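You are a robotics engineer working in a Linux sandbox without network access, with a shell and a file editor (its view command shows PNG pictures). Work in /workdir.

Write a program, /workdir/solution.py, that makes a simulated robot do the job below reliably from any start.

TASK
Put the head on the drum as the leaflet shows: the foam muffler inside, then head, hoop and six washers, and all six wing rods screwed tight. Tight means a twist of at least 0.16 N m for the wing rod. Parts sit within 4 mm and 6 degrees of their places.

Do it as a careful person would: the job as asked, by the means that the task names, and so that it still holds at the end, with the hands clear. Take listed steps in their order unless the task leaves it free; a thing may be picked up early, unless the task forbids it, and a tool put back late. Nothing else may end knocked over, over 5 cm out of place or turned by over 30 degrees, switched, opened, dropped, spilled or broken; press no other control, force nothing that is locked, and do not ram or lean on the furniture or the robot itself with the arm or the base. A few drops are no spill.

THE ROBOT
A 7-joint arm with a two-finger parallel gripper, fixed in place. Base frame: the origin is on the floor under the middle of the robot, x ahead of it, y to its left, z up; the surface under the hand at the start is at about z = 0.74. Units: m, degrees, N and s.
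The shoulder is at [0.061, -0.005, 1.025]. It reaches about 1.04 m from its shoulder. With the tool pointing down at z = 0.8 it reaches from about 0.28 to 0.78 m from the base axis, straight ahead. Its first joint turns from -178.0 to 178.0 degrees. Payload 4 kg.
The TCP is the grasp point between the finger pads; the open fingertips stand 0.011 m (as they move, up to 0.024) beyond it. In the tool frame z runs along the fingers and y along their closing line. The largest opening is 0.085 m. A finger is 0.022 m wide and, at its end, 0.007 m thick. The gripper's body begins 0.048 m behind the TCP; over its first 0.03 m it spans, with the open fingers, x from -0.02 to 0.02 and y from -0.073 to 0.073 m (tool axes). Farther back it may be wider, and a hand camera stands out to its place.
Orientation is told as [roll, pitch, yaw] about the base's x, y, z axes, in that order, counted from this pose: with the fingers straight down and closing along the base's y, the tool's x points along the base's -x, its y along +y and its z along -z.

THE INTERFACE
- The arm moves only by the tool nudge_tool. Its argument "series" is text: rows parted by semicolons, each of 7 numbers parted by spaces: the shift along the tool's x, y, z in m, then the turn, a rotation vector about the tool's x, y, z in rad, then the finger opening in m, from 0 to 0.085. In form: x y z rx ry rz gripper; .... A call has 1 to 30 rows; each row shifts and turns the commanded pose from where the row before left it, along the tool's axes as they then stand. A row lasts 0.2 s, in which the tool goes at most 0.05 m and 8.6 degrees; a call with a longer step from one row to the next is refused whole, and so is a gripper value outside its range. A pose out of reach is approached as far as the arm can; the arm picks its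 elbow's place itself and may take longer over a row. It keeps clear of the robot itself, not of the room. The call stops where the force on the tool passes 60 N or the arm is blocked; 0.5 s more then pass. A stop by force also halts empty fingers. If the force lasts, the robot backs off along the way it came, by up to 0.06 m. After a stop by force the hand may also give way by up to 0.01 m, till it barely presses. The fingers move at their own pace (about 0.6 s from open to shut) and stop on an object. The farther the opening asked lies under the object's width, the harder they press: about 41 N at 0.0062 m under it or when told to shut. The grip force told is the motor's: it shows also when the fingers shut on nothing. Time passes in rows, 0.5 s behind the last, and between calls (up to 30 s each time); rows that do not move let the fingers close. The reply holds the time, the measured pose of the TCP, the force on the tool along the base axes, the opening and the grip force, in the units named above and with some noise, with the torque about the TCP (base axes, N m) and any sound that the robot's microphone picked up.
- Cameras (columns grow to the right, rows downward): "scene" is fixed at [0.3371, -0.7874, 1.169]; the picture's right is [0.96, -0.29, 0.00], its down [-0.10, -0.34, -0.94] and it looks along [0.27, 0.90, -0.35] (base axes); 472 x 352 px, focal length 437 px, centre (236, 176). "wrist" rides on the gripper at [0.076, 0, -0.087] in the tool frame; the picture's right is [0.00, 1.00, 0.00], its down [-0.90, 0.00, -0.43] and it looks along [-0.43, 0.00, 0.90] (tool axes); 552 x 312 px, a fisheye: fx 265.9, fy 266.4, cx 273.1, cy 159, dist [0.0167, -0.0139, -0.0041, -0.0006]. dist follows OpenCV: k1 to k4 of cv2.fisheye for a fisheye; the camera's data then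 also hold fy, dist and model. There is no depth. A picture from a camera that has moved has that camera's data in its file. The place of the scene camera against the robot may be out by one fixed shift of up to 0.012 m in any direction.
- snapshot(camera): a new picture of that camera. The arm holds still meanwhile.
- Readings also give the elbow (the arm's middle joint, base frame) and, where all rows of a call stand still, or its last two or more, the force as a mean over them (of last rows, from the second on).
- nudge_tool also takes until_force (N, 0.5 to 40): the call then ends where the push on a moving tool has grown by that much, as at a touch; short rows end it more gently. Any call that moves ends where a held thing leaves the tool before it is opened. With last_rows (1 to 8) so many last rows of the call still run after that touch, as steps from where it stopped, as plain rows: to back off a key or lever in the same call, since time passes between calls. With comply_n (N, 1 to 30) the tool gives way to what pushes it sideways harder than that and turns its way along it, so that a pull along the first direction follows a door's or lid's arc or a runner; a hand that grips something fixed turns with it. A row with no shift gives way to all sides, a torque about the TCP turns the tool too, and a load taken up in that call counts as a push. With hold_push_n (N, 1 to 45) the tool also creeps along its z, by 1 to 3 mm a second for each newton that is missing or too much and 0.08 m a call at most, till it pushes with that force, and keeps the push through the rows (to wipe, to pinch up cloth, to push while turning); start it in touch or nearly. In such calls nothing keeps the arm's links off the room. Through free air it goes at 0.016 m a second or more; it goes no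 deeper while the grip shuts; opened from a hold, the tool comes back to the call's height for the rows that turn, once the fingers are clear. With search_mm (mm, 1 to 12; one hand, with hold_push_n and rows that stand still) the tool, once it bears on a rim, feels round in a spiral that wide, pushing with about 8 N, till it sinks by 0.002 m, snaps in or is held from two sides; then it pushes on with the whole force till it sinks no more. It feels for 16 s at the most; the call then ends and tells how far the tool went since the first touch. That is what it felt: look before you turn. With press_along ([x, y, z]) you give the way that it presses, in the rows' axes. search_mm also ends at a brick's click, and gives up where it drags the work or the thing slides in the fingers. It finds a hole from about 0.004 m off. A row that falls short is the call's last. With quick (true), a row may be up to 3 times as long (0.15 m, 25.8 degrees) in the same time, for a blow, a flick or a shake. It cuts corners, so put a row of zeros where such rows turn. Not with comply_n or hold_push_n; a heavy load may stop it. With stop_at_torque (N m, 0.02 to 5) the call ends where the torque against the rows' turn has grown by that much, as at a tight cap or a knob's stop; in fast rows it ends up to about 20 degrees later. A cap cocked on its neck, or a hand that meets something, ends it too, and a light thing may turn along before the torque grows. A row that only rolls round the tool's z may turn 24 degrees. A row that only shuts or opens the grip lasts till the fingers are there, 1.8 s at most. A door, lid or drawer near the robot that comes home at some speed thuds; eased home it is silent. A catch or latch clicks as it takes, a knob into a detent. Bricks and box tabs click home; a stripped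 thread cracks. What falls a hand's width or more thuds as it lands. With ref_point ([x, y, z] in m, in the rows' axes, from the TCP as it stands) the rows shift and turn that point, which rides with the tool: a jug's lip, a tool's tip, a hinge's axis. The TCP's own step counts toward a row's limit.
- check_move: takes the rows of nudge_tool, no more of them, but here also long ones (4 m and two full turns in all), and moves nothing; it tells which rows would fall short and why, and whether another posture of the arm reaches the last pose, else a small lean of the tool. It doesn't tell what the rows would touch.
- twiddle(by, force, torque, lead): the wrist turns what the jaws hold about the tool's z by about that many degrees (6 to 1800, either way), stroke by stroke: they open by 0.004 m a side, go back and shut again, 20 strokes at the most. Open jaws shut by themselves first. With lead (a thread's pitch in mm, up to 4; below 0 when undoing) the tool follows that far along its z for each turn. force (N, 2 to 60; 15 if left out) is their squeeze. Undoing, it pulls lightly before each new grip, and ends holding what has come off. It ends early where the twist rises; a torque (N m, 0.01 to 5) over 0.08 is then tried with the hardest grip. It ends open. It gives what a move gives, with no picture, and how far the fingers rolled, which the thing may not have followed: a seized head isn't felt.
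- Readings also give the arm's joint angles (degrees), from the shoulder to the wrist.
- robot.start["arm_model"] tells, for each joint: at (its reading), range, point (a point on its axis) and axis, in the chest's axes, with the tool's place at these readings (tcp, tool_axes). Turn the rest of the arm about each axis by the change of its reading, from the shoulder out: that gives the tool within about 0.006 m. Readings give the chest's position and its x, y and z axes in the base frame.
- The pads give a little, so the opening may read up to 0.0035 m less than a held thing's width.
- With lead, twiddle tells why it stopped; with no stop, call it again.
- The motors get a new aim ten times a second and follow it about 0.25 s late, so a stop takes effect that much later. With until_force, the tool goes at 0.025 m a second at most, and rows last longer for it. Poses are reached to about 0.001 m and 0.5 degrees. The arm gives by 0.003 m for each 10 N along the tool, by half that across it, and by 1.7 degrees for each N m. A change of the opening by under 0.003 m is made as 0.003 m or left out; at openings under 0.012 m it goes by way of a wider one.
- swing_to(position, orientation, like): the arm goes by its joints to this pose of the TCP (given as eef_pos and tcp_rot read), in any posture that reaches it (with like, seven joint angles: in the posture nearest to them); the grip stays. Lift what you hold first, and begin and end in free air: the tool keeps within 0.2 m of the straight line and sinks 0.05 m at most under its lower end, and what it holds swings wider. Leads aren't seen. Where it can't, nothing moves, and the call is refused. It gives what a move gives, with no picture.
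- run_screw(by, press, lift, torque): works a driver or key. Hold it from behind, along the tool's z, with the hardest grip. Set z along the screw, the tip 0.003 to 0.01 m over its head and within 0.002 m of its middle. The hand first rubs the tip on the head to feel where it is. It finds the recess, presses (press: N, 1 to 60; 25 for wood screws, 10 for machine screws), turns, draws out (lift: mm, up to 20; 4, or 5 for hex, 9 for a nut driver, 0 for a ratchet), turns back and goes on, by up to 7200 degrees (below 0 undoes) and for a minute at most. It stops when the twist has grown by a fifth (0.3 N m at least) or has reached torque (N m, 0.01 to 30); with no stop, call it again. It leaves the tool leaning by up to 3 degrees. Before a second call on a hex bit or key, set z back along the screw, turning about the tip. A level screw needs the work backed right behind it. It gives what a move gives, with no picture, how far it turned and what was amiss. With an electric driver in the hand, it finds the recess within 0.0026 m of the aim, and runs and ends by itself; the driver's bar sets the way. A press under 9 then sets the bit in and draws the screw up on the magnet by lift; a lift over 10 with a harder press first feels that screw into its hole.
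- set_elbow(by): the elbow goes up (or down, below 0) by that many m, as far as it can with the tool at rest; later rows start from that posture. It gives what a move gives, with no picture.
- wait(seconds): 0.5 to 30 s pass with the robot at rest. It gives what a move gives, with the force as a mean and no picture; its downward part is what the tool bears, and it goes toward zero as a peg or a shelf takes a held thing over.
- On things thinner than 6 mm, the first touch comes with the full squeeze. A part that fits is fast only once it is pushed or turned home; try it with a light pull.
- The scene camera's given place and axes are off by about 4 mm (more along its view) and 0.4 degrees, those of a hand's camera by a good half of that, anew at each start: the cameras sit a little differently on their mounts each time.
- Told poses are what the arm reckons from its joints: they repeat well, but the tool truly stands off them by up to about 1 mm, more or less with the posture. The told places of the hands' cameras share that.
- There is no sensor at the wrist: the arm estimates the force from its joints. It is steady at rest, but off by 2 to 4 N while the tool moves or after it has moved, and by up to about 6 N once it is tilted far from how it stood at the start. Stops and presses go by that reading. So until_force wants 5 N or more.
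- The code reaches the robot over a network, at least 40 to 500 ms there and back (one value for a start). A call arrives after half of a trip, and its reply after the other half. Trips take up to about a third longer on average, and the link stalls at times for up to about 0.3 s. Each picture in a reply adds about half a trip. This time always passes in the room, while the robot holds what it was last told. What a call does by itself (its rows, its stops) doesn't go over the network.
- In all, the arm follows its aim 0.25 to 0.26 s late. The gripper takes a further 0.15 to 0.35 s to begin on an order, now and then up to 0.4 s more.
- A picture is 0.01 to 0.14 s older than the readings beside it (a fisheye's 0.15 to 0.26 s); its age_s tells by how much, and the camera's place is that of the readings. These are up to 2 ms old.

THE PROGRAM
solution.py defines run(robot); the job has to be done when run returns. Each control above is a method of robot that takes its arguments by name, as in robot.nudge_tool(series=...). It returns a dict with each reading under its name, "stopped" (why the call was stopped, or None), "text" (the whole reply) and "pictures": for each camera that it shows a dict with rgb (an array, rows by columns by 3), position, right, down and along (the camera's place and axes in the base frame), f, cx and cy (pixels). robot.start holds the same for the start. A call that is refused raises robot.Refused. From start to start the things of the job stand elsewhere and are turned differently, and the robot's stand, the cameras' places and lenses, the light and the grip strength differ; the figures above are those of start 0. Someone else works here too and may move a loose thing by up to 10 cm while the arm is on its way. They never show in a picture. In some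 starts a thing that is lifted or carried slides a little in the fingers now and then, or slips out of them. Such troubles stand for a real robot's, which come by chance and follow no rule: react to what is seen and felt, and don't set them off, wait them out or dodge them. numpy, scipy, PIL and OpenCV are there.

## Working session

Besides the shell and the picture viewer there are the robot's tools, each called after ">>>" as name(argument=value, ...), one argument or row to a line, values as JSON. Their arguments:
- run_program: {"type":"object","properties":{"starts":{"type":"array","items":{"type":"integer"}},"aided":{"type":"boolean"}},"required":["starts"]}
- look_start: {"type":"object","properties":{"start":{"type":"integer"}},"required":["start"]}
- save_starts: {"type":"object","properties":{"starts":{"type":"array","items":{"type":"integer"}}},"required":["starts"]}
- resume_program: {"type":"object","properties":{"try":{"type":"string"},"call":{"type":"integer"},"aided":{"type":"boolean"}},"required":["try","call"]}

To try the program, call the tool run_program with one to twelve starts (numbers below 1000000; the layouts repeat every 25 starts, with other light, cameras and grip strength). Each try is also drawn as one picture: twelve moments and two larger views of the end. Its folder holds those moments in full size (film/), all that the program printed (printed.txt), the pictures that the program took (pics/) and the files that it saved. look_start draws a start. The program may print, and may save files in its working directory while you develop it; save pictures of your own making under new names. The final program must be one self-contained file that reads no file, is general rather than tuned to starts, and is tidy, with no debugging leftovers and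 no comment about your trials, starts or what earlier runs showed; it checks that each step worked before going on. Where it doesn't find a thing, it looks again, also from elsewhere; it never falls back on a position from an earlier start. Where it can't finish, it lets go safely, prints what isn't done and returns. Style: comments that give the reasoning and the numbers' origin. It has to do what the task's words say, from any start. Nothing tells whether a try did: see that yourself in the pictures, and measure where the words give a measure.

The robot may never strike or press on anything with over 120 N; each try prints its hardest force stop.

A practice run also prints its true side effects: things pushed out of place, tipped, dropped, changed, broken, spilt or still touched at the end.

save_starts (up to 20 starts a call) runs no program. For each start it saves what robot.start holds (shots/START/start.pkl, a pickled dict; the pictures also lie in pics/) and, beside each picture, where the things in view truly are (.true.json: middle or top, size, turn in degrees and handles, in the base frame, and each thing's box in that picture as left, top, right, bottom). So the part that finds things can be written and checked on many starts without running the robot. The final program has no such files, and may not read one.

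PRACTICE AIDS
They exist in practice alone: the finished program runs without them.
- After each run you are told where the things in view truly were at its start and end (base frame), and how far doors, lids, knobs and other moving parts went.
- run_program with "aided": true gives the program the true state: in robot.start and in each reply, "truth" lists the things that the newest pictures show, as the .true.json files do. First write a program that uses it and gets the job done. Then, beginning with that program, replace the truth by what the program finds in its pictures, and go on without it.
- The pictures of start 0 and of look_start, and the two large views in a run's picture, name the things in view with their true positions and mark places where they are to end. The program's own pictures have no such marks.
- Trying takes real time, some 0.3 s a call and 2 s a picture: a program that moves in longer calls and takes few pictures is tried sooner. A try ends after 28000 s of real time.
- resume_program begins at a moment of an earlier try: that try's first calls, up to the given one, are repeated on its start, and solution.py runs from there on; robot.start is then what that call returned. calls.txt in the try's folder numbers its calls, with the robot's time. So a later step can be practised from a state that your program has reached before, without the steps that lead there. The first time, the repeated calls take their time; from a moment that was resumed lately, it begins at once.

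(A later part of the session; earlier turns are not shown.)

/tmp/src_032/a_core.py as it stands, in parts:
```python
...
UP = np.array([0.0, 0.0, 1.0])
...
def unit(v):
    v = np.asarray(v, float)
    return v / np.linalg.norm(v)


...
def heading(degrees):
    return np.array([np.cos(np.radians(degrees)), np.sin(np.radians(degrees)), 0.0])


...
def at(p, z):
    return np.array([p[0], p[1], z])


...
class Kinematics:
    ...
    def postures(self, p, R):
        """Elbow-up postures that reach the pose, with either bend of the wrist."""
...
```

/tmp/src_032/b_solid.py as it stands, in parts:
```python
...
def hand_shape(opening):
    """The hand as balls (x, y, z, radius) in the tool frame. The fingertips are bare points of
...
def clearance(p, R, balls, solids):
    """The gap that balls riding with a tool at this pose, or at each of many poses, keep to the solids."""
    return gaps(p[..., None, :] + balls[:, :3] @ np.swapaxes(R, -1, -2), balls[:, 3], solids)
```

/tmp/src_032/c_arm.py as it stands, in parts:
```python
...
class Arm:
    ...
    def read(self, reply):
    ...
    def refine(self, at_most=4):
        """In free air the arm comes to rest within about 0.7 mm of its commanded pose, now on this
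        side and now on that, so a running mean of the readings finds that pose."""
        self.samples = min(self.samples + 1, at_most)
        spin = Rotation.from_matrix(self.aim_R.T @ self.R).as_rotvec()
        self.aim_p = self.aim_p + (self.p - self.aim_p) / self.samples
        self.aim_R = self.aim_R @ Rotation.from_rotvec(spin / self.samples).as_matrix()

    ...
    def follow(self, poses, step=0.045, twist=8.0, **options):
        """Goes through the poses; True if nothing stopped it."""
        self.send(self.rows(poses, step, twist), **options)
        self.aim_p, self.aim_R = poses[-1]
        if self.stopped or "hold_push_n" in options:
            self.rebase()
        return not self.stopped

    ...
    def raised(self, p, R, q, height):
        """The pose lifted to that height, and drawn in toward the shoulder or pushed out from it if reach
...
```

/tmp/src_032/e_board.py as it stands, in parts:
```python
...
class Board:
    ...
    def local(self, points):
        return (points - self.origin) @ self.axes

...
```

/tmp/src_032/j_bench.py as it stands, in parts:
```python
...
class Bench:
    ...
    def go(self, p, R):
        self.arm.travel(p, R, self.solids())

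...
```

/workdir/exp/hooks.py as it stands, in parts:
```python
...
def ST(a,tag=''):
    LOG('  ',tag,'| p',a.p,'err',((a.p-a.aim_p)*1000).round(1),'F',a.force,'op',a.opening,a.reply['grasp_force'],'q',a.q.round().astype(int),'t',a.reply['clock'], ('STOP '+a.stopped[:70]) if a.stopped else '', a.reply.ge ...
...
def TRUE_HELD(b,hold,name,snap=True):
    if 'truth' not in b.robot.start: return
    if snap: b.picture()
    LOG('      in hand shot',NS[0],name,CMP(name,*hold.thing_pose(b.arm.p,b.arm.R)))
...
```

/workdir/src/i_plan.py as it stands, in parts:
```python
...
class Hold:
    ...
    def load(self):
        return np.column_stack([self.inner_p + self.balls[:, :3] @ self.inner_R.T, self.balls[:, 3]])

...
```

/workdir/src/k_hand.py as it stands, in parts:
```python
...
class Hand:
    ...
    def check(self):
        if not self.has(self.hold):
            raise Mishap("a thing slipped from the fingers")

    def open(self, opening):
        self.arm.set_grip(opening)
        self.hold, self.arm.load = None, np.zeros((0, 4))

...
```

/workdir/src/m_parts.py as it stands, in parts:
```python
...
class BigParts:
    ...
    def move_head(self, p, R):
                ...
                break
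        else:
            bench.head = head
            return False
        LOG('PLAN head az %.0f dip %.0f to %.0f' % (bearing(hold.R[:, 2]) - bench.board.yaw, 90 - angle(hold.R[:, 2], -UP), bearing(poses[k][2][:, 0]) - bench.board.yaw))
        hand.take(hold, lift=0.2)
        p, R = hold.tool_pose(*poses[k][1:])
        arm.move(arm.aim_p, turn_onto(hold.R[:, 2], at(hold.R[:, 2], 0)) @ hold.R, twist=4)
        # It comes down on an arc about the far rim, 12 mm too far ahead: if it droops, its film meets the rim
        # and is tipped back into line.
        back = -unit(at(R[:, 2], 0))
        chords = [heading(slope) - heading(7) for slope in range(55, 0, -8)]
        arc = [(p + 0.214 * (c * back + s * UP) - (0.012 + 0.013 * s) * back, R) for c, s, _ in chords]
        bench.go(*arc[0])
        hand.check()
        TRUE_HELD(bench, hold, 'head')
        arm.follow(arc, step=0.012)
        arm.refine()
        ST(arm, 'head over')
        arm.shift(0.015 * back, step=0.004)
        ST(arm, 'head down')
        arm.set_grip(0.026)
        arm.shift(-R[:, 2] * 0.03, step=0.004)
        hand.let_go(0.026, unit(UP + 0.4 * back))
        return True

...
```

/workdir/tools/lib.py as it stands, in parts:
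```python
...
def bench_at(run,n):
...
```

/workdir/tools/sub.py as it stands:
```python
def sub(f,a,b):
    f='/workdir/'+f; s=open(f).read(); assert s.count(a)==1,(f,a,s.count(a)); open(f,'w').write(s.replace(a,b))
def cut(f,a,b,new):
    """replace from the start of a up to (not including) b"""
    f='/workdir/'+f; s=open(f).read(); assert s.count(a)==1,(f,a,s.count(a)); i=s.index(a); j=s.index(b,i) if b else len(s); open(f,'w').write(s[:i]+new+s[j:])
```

```bash
cd /workdir && cat tools/lib.py | head -50; cat src/b_solid.py; grep -n "def go" -A14 src/j_bench.py; grep -n "def solids" -A22 src/j_bench.py
```

```text
import pickle,glob,sys,json
for f in sorted(glob.glob('/workdir/src/*.py'))+['/workdir/exp/hooks.py']: exec(compile(open(f).read(),f,'exec'))
LOG=print
np.set_printoptions(precision=4,suppress=True,linewidth=170)
def shots(run,pat='*'):
    return [pickle.load(open(f,'rb')) for f in sorted(glob.glob(f'/workdir/runs/{run}/shot_{pat}.pkl'))]
def circle(c,r,n=90):
    t=np.linspace(0,2*np.pi,n); return np.array(c)+r*np.stack([np.cos(t),np.sin(t),0*t],1)
def overlay(v,curves,sc=4,crop=None):
    im=cv2.resize(np.clip(v.rgb,0,255).astype(np.uint8),None,fx=sc,fy=sc,interpolation=cv2.INTER_CUBIC)[:,:,::-1].copy()
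    cols=[(0,255,0),(255,0,255),(255,255,0),(0,0,255),(255,0,0),(0,255,255)]
    for i,c in enumerate(curves):
        u=(v.project(c)+0.5)*sc-0.5
        for x,y in u:
            if abs(x)<1e4 and abs(y)<1e4: cv2.circle(im,(int(x*16),int(y*16)),16,cols[i%6],-1,cv2.LINE_AA,4)
    if crop is not None:
        x,y,w,h=crop; x=int(np.clip(x-w/2,0,v.width-w)); y=int(np.clip(y-h/2,0,v.height-h))
        im=im[y*sc:(y+h)*sc,x*sc:(x+w)*sc]
    return im
def layout(s):
    th={}
    for cam in ['scene','wrist']:
        for t in json.load(open(f'/workdir/shots/{s%25}/pics/000_{cam}.true.json'))['things']:
            th[(t['name'],tuple(t['centre']))]=t
    th=list(th.values()); yaw={5:45,6:-45}.get(s%25,0)
    sh=[t for t in th if any(n in t['name'] for n in ('shell','hoop','head'))][0]
    off=[0.035,0] if 'shell' in sh['name'] else [0.025,-0.295] if 'hoop' in sh['name'] else [0.022,0.295]
    return at(sh['centre'],0)-turn(UP,yaw)@[*off,0],yaw,th

def mkview(s,mount=np.zeros(6),gain=None,screens=()):
    if 'pictures' in s:
        pic=s['pictures']['wrist']; hand=(np.array(s['eef_pos']),Rotation.from_euler("xyz", s["tcp_rot"], degrees=True).as_matrix() @ DOWN,s['opening'])
    else: pic=s['pic']; hand=(s['p'],s['R'],s['opening'])
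    return View(pic,mount,colour_gain(pic['rgb']) if gain is None else gain,hand,screens)
def mont(ims,cols,out='/workdir/view/a.png'):
    H=max(i.shape[0] for i in ims);W=max(i.shape[1] for i in ims)
    ims=[cv2.copyMakeBorder(i if i.ndim==3 else cv2.cvtColor(i,cv2.COLOR_GRAY2BGR),0,H-i.shape[0],0,W-i.shape[1],0) for i in ims]
    while len(ims)%cols: ims.append(np.zeros_like(ims[0]))
    cv2.imwrite(out,np.vstack([np.hstack(ims[i:i+cols]) for i in range(0,len(ims),cols)]))
def u8(x,lo=0,hi=1): return np.clip((x-lo)/(hi-lo)*255,0,255).astype(np.uint8)
def bgr(v): return np.clip(v.rgb,0,255).astype(np.uint8)[:,:,::-1].copy()
class FakeRobot:
    class Refused(Exception): pass
    def __init__(s,start): s.start=pickle.load(open(f'/workdir/shots/{start%25}/start.pkl','rb'))
def bench_at(run,n):
    s=shots(run,'%03d'%n)[0]; b=Bench(FakeRobot(int(run.split('start')[1])))
    b.mount,b.gain=s['mount'],s['gain']; b.board=Board(*s['board'])
    b.shell,b.head,b.hoop,b.muffler=s['shell'],s['head'],s['hoop'],s['muffler']
    if b.head is not None and len(b.head)==3: b.head=(b.head,np.eye(3))
    if b.muffler is not None and len(b.muffler)==3: b.muffler=None


# ---------------------------------------------------------------------------- solids

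class Box:
    def __init__(self, centre, axes, half):
        self.centre, self.axes, self.half = np.array(centre), axes, np.array(half)
        self.reach = np.linalg.norm(half)

    def distance(self, points):
        d = np.abs((points - self.centre) @ self.axes) - self.half
        return np.linalg.norm(np.maximum(d, 0), axis=-1) + np.minimum(d.max(-1), 0)

    def entry(self, eye, rays):
        """How far along each ray from the eye the box begins; 9 where the ray misses it."""
        start, way = (eye - self.centre) @ self.axes, rays @ self.axes + 1e-12
        a, b = (-self.half - start) / way, (self.half - start) / way
        enter = np.minimum(a, b).max(-1)
        return np.where((enter < np.maximum(a, b).min(-1)) & (enter > 0), enter, 9.0)


class Cylinder:
    """From one end's middle to the other's; with a bore it is a tube."""

    def __init__(self, a, b, radius, bore=None):
        self.centre, self.axis = (a + b) / 2, unit(b - a)
        self.half, self.radius, self.bore = np.linalg.norm(b - a) / 2, radius, bore
        self.reach = np.hypot(self.half, radius)

    def distance(self, points):
        v = points - self.centre
        h = v @ self.axis
        r = np.sqrt(np.maximum((v * v).sum(-1) - h * h, 0))
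        across = r - self.radius if self.bore is None else np.maximum(r - self.radius, self.bore - r)
        along = np.abs(h) - self.half
        return np.hypot(np.maximum(across, 0), np.maximum(along, 0)) + np.minimum(np.maximum(across, along), 0)

    def entry(self, eye, rays):
        """How far along each ray from the eye the cylinder begins; 9 where the ray misses it."""
        axes = frame(self.axis, [0.6, 0.7, 0.1])
        start, way = (eye - self.centre) @ axes, rays @ axes + 1e-12
        flat = (way[..., :2] ** 2).sum(-1)
        nearest = -(way[..., :2] @ start[:2]) / flat
        chord = nearest ** 2 - (start[:2] @ start[:2] - self.radius ** 2) / flat
        a, b = (-self.half - start[2]) / way[..., 2], (self.half - start[2]) / way[..., 2]
        enter = np.maximum(nearest - np.sqrt(np.abs(chord)), np.minimum(a, b))
        leave = np.minimum(nearest + np.sqrt(np.abs(chord)), np.maximum(a, b))
        return np.where((chord > 0) & (enter < leave) & (enter > 0), enter, 9.0)


class Heap:
    """A shapeless thing, as a cloud of balls."""

    def __init__(self, points, radius):
        self.tree, self.radius, self.centre = cKDTree(points), radius, points.mean(0)
        self.reach = np.linalg.norm(points - self.centre, axis=1).max() + radius

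    def distance(self, points):
        return np.minimum(self.tree.query(points, distance_upper_bound=0.08)[0], 0.08) - self.radius


def post(p, low, high, radius, bore=None):
    return Cylinder(at(p, low), at(p, high), radius, bore)


@lru_cache(None)
def hand_shape(opening):
    """The hand as balls (x, y, z, radius) in the tool frame. The fingertips are bare points of
    their surface; the rest, measured off pictures of the hand, is a little too big."""
    tip, h = tip_reach(opening), opening / 2
    balls = []
    for back, thick in ((0, .007), (.004, .007), (.008, .007), (.013, .008), (.019, .009), (.026, .012),
                        (.0375, .020)):
        balls += [(x, side * y, tip - back, 0) for x in np.linspace(-.011, .011, 6)
                  for y in (h, h + thick) for side in (-1, 1)]
    for back, wide in ((.047, .031), (.059, .041), (.072, .052), (.087, .063), (.104, .063)):
        outer = min(h + wide, .075)
        balls += [(x, y, tip - back, .009) for x in (-.012, .012)
                  for y in np.linspace(.009 - outer, outer - .009, 7) if back > .06 or abs(y) > h + .008]
    balls += [(0, 0, z, .05) for z in np.arange(-.115, -.33, -.03)]
    balls += [(.078, y, -.095, .022) for y in (-.008, .008)] + [(.055, 0, -.115, .022)]
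    balls += [(.055, y, -.175, .032) for y in (-.02, .02)]
    return np.array(balls)


TIP_CORNERS = [0, 1, 2, 3, 20, 21, 22, 23]      # among the hand's balls


def gaps(points, radii, solids):
    """The least gap between a group of balls (the last axis but one) and the table or the solids."""
    gap = (points[..., 2] - radii).min(-1) - TABLE
    low, high = points.reshape(-1, 3).min(0), points.reshape(-1, 3).max(0)
    for solid in solids:
        if np.linalg.norm(solid.centre - np.clip(solid.centre, low, high)) < solid.reach + 0.08:
            gap = np.minimum(gap, (solid.distance(points) - radii).min(-1))
    return gap


def clearance(p, R, balls, solids):
    """The gap that balls riding with a tool at this pose, or at each of many poses, keep to the solids."""
    return gaps(p[..., None, :] + balls[:, :3] @ np.swapaxes(R, -1, -2), balls[:, 3], solids)
85:    def go(self, p, R):
86-        self.arm.travel(p, R, self.solids())
87-
88-    def picture(self, screened=False):
89-        """A picture from where the hand is. `screened` takes the shell and the head to hide what is behind."""
90-        arm = self.arm
91-        arm.rest()          # the picture is up to 0.26 s older than the readings
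92-        screens = list(self.board.solids) if self.board else []
93-        if screened:
94-            screens += [post(self.shell[0], Board.TOP, 0.829, 0.1015),
95-                        Cylinder(self.head[0] - 0.013 * self.head[1][:, 2], self.head[0], 0.107)]
96-        reply = self.robot.snapshot(camera="wrist")
97-        KEEP(self, reply)
98-        return View(reply["pictures"]["wrist"], self.mount, self.gain, (arm.p, arm.R, arm.opening), screens)
99-
61:    def solids(self):
62-        return self.fixed() + self.loose() if self.board else []
63-
64-    @contextmanager
65-    def without(self, rod):
66-        """Leaves a rod out of the solids for a while, to plan what is to be done with it."""
67-        self.rods.remove(rod)
68-        try:
69-            yield
70-        finally:
71-            self.rods.append(rod)
72-
73-    def lugs(self):
74-        return self.shell[0] + six() @ self.shell[1].T
75-
76-    def ears(self):
77-        return self.hoop[0] + six() @ self.hoop[1].T
78-
79-    def free_places(self, room):
80-        """Places on the table before the board with that much room about them, each with a cost."""
81-        places = self.board.grid((-0.27, -0.3), (-0.22, 0.4), 0.04, [TABLE])
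82-        gap = np.min([solid.distance(places + UP * 0.02) for solid in self.solids()], 0)
83-        return [(300 * max(0.1 - g, 0), p) for g, p in zip(gap, places) if g > room and 0.4 < np.hypot(*p[:2]) < 0.62]
```

```bash
cd /workdir && cat > /tmp/nw.py <<'E'
exec(open('/workdir/tools/lib.py').read())
for run in ('039_start283','039_start288','039_start299','039_start306','039_start290'):
    f=sorted(glob.glob(f'/workdir/runs/{run}/noway_*.pkl'))[0]
    d=pickle.load(open(f,'rb'))
    b=bench_at(run,int(f.split('_')[-1][:-4])); a=b.arm
    solids=[]
    for n,dd in d['solids']:
        s=object.__new__(globals()[n]); s.__dict__=dd; solids.append(s)
    a.q=d['q']; a.aim_p,a.aim_R=d['aim']; a.load=d['load']; a.grip=d['grip']; a.opening=.014
    balls=np.vstack([hand_shape(.014),a.load])
    print(run,'tcp',b.board.local(d['p']),'from',b.board.local(a.aim_p))
    for s in solids:
        g=clearance(d['p'],d['R'],balls,[s])
        g0=clearance(a.aim_p,a.aim_R,balls,[s])
        if min(g,g0)<.03: print('   ',type(s).__name__,b.board.local(s.centre),'gap %.3f start %.3f'%(g,g0))
    for goal in a.postures(d['p'],d['R'])[:2]:
        for h in (1.0,1.06,1.12):
            over,last=a.raised(d['p'],d['R'],goal,h)
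            print('      h',h,b.board.local(over),'%.3f'%clearance(over,d['R'],balls,solids))
E
python3 /tmp/nw.py
```

```text
Traceback (most recent call last):
  File "/tmp/nw.py", line 5, in <module>
    b=bench_at(run,int(f.split('_')[-1][:-4])); a=b.arm
                                                  ^^^^^
AttributeError: 'tuple' object has no attribute 'arm'
```

```bash
cd /workdir && sed -i 's/b=bench_at(run,int(f.split(._.)\[-1\]\[:-4\]));/b=bench_at(run,int(f.split("_")[-1][:-4]))[0];/' /tmp/nw.py && python3 /tmp/nw.py
```

```text
039_start283 tcp [ 0.0312 -0.0036  1.0023] from [-0.0361  0.194   1.0009]
    Box [0.295 0.    0.87 ] gap -0.032 start 0.080
    Cylinder [0.0352 0.0001 0.7915] gap 0.018 start 0.104
    Box [0.0918 0.0987 0.792 ] gap 0.019 start 0.104
    Heap [-0.1716  0.5209  0.7728] gap 0.088 start 0.022
      h 1.0 [ 0.0312 -0.0036  1.0023] -0.032
      h 1.06 [ 0.0312 -0.0036  1.06  ] -0.017
      h 1.12 [ 0.0312 -0.0036  1.12  ] 0.008
      h 1.0 [ 0.0312 -0.0036  1.0023] -0.032
      h 1.06 [ 0.0312 -0.0036  1.06  ] -0.017
      h 1.12 [ 0.0312 -0.0036  1.12  ] 0.008
039_start288 tcp [ 0.0311 -0.0036  1.0023] from [-0.0362  0.194   1.0009]
    Box [0.295 0.    0.87 ] gap -0.033 start 0.080
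    Cylinder [0.0351 0.0001 0.7915] gap 0.018 start 0.104
    Box [0.0919 0.0986 0.792 ] gap 0.019 start 0.104
    Heap [-0.1631  0.5163  0.7741] gap 0.088 start 0.022
      h 1.0 [ 0.0311 -0.0036  1.0023] -0.033
      h 1.06 [ 0.0311 -0.0036  1.06  ] -0.017
      h 1.12 [ 0.0311 -0.0036  1.12  ] 0.008
      h 1.0 [ 0.0311 -0.0036  1.0023] -0.033
      h 1.06 [ 0.0311 -0.0036  1.06  ] -0.017
      h 1.12 [ 0.0311 -0.0036  1.12  ] 0.008
039_start299 tcp [ 0.0307 -0.0037  1.0023] from [-0.0474  0.1526  0.977 ]
    Cylinder [0.022 0.295 0.769] gap 0.088 start 0.022
    Box [ 0.295 -0.     0.87 ] gap -0.032 start 0.080
    Cylinder [0.0346 0.     0.7915] gap 0.018 start 0.080
    Box [0.0913 0.0987 0.792 ] gap 0.019 start 0.080
    Heap [-0.1781  0.5193  0.7786] gap 0.088 start 0.022
      h 1.0 [ 0.0307 -0.0037  1.0023] -0.032
      h 1.06 [ 0.0307 -0.0037  1.06  ] -0.016
      h 1.12 [ 0.0307 -0.0037  1.12  ] 0.008
      h 1.0 [ 0.0307 -0.0037  1.0023] -0.032
      h 1.06 [ 0.0307 -0.0037  1.06  ] -0.016
      h 1.12 [ 0.0307 -0.0037  1.12  ] 0.008
039_start306 tcp [ 0.0309 -0.0035  1.0023] from [-0.0443  0.1517  0.977 ]
    Cylinder [0.022 0.295 0.769] gap 0.088 start 0.022
    Box [0.295 0.    0.87 ] gap -0.032 start 0.080
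    Cylinder [0.0349 0.0002 0.7915] gap 0.018 start 0.080
    Box [0.0915 0.0989 0.792 ] gap 0.019 start 0.080
      h 1.0 [ 0.0309 -0.0035  1.0023] -0.032
      h 1.06 [ 0.0309 -0.0035  1.06  ] -0.016
      h 1.12 [ 0.0309 -0.0035  1.12  ] 0.008
      h 1.0 [ 0.0309 -0.0035  1.0023] -0.032
      h 1.06 [ 0.0309 -0.0035  1.06  ] -0.016
      h 1.12 [ 0.0309 -0.0035  1.12  ] 0.008
039_start290 tcp [ 0.031  -0.0038  1.0023] from [-0.0569  0.158   0.977 ]
    Cylinder [0.022 0.295 0.769] gap 0.088 start 0.022
    Box [0.295 0.    0.87 ] gap -0.033 start 0.080
    Cylinder [ 0.0349 -0.0001  0.7915] gap 0.018 start 0.080
    Box [0.0919 0.0984 0.792 ] gap 0.019 start 0.080
    Heap [-0.1732  0.5153  0.7725] gap 0.088 start 0.022
      h 1.0 [ 0.031  -0.0038  1.0023] -0.033
      h 1.06 [ 0.031  -0.0038  1.06  ] -0.017
      h 1.12 [ 0.031  -0.0038  1.12  ] 0.008
      h 1.0 [ 0.031  -0.0038  1.0023] -0.033
      h 1.06 [ 0.031  -0.0038  1.06  ] -0.017
      h 1.12 [ 0.031  -0.0038  1.12  ] 0.008
```

```bash
cd /workdir && for r in 032 034 035 036 037 038 039; do for d in runs/${r}_start*; do awk -v n=$(basename $d) '/===== head/{f=1} /===== (rack|rod|draw|hoop)/{f=0} f&&/(shut|lifted|head over|head down) \|/{match($0,/op [0-9.]+/); printf "%s:%s ", $1, substr($0,RSTART+3,RLENGTH-3)} f&&/in hand/{match($0,/tilt [0-9]+/); printf "[%s] ", substr($0,RSTART,RLENGTH)} END{print " <-" n}' $d/log.txt | cut -c1-170; done; done 2>/dev/null | head -50
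```

```text
 <-032_start251
 <-032_start253
 <-032_start254
 <-032_start255
 <-032_start256
 <-032_start257
 <-032_start258
 <-032_start259
 <-032_start260
 <-032_start262
 <-032_start263
 <-032_start272
shut:0.018 lifted:0.0133 [tilt 9] head:0.0133 head:0.0133  <-034_start255
shut:0.0172 lifted:0.0136 [tilt 8] head:0.0132 head:0.0132  <-034_start263
shut:0.018 lifted:0.0136 [tilt 8] head:0.0133 head:0.0133  <-034_start264
shut:0.02 lifted:0.0141 [tilt 7] head:0.0137 head:0.0137  <-034_start265
shut:0.0168 lifted:0.0137 [tilt 7] head:0.0132 head:0.0132  <-034_start271
shut:0.0196 lifted:0.014 [tilt 9] head:0.0137 head:0.0137  <-034_start274
shut:0.0176 lifted:0.0137 [tilt 8] head:0.0133 head:0.0133  <-034_start280
shut:0.0199 lifted:0.0137 [tilt 8] head:0.0137 head:0.0137  <-034_start281
 <-035_start263
 <-036_start263
 <-037_start263
 <-038_start263
shut:0.018 lifted:0.0133 shut:0.0177 lifted:0.0136 shut:0.0177 lifted:0.0136 shut:0.0177 lifted:0.0136 shut:0.0177 lifted:0.0136 shut:0.0171 lifted:0.0136 shut:0.0177 lif
shut:0.0177 lifted:0.0133 shut:0.0177 lifted:0.0133 shut:0.0177 lifted:0.0136 shut:0.0177 lifted:0.0136 shut:0.0177 lifted:0.0133 shut:0.0177 lifted:0.0133 shut:0.0177 li
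shut:0.0202 lifted:0.0137 shut:0.0194 lifted:0.0137 [tilt 8] head:0.0137 head:0.0137  <-039_start290
shut:0.0192 lifted:0.0136 shut:0.0192 lifted:0.0136 shut:0.0208 lifted:0.0132 shut:0.02 lifted:0.0136  <-039_start299
shut:0.0175 lifted:0.0132 [tilt 10] head:0.0132 head:0.0132  <-039_start305
shut:0.0192 lifted:0.014 shut:0.0192 lifted:0.0136 shut:0.0192 lifted:0.0136 shut:0.0196 lifted:0.0136 shut:0.02 lifted:0.0136 shut:0.0176 lifted:0.0136 shut:0.0172 lifte
```

```bash
cd /workdir && for r in 035 036 037 038; do echo == $r; grep -E "op |in hand|MISHAP|located head|PLAN" runs/${r}_start263/log.txt | sed -E 's/ q \[.*//; s/err \[[^]]*\]//' | cut -c1-170 | tail -12; done; echo; awk '/PLAN head/{f=1} f{print}' runs/032_start263/log.txt | grep -E "op |in hand|MISHAP" | sed -E 's/ q \[.*//; s/err \[[^]]*\]//' | cut -c1-150 | head -8; cat exp/k5.py exp/k6.py
```

```text
== 035
   start | p [0.6074 0.0852 0.9311]  F [-0.6 -0.6  2.1] op 0.0132 41.7
   hover | p [0.6119 0.0889 0.9296]  F [-18.  -11.8  21.7] op 0.0116 41.4
   over | p [0.6116 0.0862 0.9247]  F [-2.1 -3.   5.2] op 0.0116 41.6
   down | p [0.6011 0.0772 0.9237]  F [0.6 1.3 2.3] op 0.0116 42.0
   end | p [0.5654 0.0439 0.9735]  F [-0.8 -0.4  1.6] op 0.026 0.1
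== 036
   start | p [0.6074 0.0852 0.931 ]  F [-0.6 -0.6  1.9] op 0.0132 41.8
   hover | p [0.6401 0.1177 0.9627]  F [-1.  -0.6  0. ] op 0.0132 42.1
   over 0.4 | p [0.6307 0.108  0.9192]  F [-0.5  0.4  0.4] op 0.0132 41.9
   over 0.6 | p [0.626  0.1041 0.8976]  F [-0.1 -1.2  1. ] op 0.0132 42.1
   over 0.8 | p [0.6219 0.0987 0.875 ]  F [-0.3  0.8  0. ] op 0.0132 41.8
   over 1.0 | p [0.6169 0.0947 0.8544]  F [-1.5 -0.2  2.6] op 0.0132 42.3
   down | p [0.6066 0.0852 0.8536]  F [1.2 2.6 1.6] op 0.0132 41.4
   end | p [0.5697 0.0508 0.9044]  F [-0.6 -0.2  1.6] op 0.0264 0.2
== 037
   start | p [0.6044 0.0791 0.8868]  F [-11.9 -10.3   8.4] op 0.0128 41.7
   up | p [0.6028 0.082  0.9731]  F [-0.2 -1.1  1.9] op 0.01 42.1
   hover | p [0.6441 0.1207 0.9628]  F [-6.  -7.3  9.2] op 0.0096 41.9
   over 0.4 | p [0.6407 0.1171 0.9594]  F [-4.9 -1.3  3.1] op 0.0096 42.1
   over 0.6 | p [0.6368 0.1131 0.9546]  F [-2.5 -3.1  2.9] op 0.0096 41.8
   over 0.8 | p [0.6329 0.1099 0.9502]  F [-1.4 -1.5  1.7] op 0.0096 42.3
   over 1.0 | p [0.6303 0.1077 0.9468]  F [-2.7 -3.1  4. ] op 0.0096 41.4
   down | p [0.6193 0.0972 0.9458]  F [-1.4  0.   1.8] op 0.0096 42.2
   end | p [0.584  0.0642 0.9958]  F [-0.2 -2.3  0.3] op 0.0264 0.2
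== 038
   start | p [0.6044 0.0791 0.8868]  F [-11.9 -10.3   8.4] op 0.0128 41.7
   up | p [0.6042 0.0826 1.0529]  F [-2.   0.4 -0.2] op 0.0096 42.1
   over | p [0.6972 0.1736 1.0428]  F [-1.9 -2.  -1.2] op 0.0096 41.9
   arc 55 | p [0.6968 0.1723 0.9954]  F [ 0.1 -1.   0.3] op 0.0096 42.1
   arc 47 | p [0.6787 0.1555 0.9798]  F [ 0.8 -0.9  2.3] op 0.0096 41.8
   arc 39 | p [0.662  0.1392 0.9599]  F [-2.6 -3.3  8.2] op 0.0104 42.3
   arc 31 | p [0.6483 0.1276 0.9334]  F [-1.7 -0.3  4.1] op 0.012 41.4
   arc 23 | p [0.6367 0.117  0.9055]  F [ 0.2 -0.5  4. ] op 0.0124 42.2
   arc 15 | p [0.6282 0.109  0.8779]  F [-0.9  0.7  3.6] op 0.0128 41.7
   arc 7 | p [0.6228 0.1041 0.8492]  F [0.7 1.3 3.9] op 0.0132 41.6
   down | p [0.6116 0.0938 0.849 ]  F [-0.6  0.9  3.9] op 0.0132 41.5
   end | p [0.5758 0.0607 0.8984]  F [-1.3  0.1  1.6] op 0.0264 0.0

   down floor 0.0245 off [ 0.0001  0.0006 -0.0003] | p [0.6213 0.3591 0.8006]  F [-0.5 -0.3  2.5] op 0.0364 0.2
   shut | p [0.6215 0.3587 0.8014]  F [-0.7 -0.2  2.2] op 0.0176 42.2
   lifted | p [0.6208 0.3582 0.9307]  F [-0.3 -0.2  0.6] op 0.0132 41.6
MISHAP the arm fell short of a place t 197.5
def run(robot):
    def show(tag):
        rep=robot.snapshot(camera='wrist'); ST(a,tag)
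        LOG('     ',[(t['name'],t['centre'],t.get('tilt')) for t in rep.get('truth',[]) if 'head' in t['name'] or 'muff' in t['name'] or 'shell' in t['name']])
    a=Arm.__new__(Arm); a.robot=robot; a.read(robot.start); a.grip=0; a.load=np.zeros((0,4)); a.rebase()
    show('start'); R=a.R; back=-unit(at(R[:,2],0)); p=np.array([0.6166,0.0941,0.853])+0.008*back
    a.shift(back*0.008); a.shift(UP*0.17,step=.01); show('up')
    def arc(t):
        c,s,_=heading(t)-heading(7)
        return p+0.214*(c*back+s*UP)-(0.012+0.013*s)*back
    a.move(at(arc(55),1.05)); show('over')
    for t in (55,47,39,31,23,15,7):
        a.move(arc(t),step=0.01); show('arc %d'%t)
    a.shift(0.015*back,step=0.004); show('down')
    a.set_grip(0.026); a.shift(-R[:,2]*0.03,step=0.004); a.shift(unit(UP+0.4*back)*.05,step=.012); show('end')
def run(robot):
    bench = Bench(robot); hand = Hand(bench); racking = Racking(hand); parts = BigParts(hand, racking)
    try:
        for n,s in (("finding",bench.first_look),("muffler",parts.muffler_in),("head",parts.head_on)):
            STEP(bench,n); hand.persist(s)
        STEP(bench,'DONE')
    except Exception as e:
        TRACE(bench); print('FAILED',e)
```

```bash
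cd /workdir && cat > /tmp/e.py <<'E'
exec(open('/workdir/tools/sub.py').read())
cut('src/m_parts.py',"        # It comes down on an arc about the far rim","        arm.refine()\n        ST(arm, 'head over')",
'''        back = -unit(at(R[:, 2], 0))
        bench.go(p - 0.012 * back + UP * 0.18, R)
        hand.check()
        TRUE_HELD(bench, hold, 'head')
        # It comes down on an arc about the far rim, 12 mm too far ahead: if it droops, its film meets the rim
        # and is tipped back into line. The opening tells the droop: it falls from 13 mm to 10 mm at 55 degrees.
        slopes = np.linspace(np.interp(arm.opening, (0.01, 0.013), (55, 23)), 7, 6)
        chords = [heading(slope) - heading(7) for slope in slopes]
        arc = [(p + 0.214 * (c * back + s * UP) - (0.012 + 0.013 * s) * back, R) for c, s, _ in chords]
        arm.follow([(at(arc[0][0], arm.aim_p[2]), R)] + arc, step=0.012)
''')
E
python3 /tmp/e.py; sed -n 96,125p src/m_parts.py; tools/mk.sh k6
```

```text
            bench.head = head
            return False
        LOG('PLAN head az %.0f dip %.0f to %.0f' % (bearing(hold.R[:, 2]) - bench.board.yaw, 90 - angle(hold.R[:, 2], -UP), bearing(poses[k][2][:, 0]) - bench.board.yaw))
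        hand.take(hold, lift=0.2)
        p, R = hold.tool_pose(*poses[k][1:])
        arm.move(arm.aim_p, turn_onto(hold.R[:, 2], at(hold.R[:, 2], 0)) @ hold.R, twist=4)
        back = -unit(at(R[:, 2], 0))
        bench.go(p - 0.012 * back + UP * 0.18, R)
        hand.check()
        TRUE_HELD(bench, hold, 'head')
        # It comes down on an arc about the far rim, 12 mm too far ahead: if it droops, its film meets the rim
        # and is tipped back into line. The opening tells the droop: it falls from 13 mm to 10 mm at 55 degrees.
        slopes = np.linspace(np.interp(arm.opening, (0.01, 0.013), (55, 23)), 7, 6)
        chords = [heading(slope) - heading(7) for slope in slopes]
        arc = [(p + 0.214 * (c * back + s * UP) - (0.012 + 0.013 * s) * back, R) for c, s, _ in chords]
        arm.follow([(at(arc[0][0], arm.aim_p[2]), R)] + arc, step=0.012)
        arm.refine()
        ST(arm, 'head over')
        arm.shift(0.015 * back, step=0.004)
        ST(arm, 'head down')
        arm.set_grip(0.026)
        arm.shift(-R[:, 2] * 0.03, step=0.004)
        hand.let_go(0.026, unit(UP + 0.4 * back))
        return True

    def shove_head(self, p):
        """Pushes a head that lies on the rim toward the middle, with both fingertips, till it drops on."""
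        bench, arm = self.bench, self.arm
        inward = -unit(self.off_centre(p))
        arm.grip = 0.04
```

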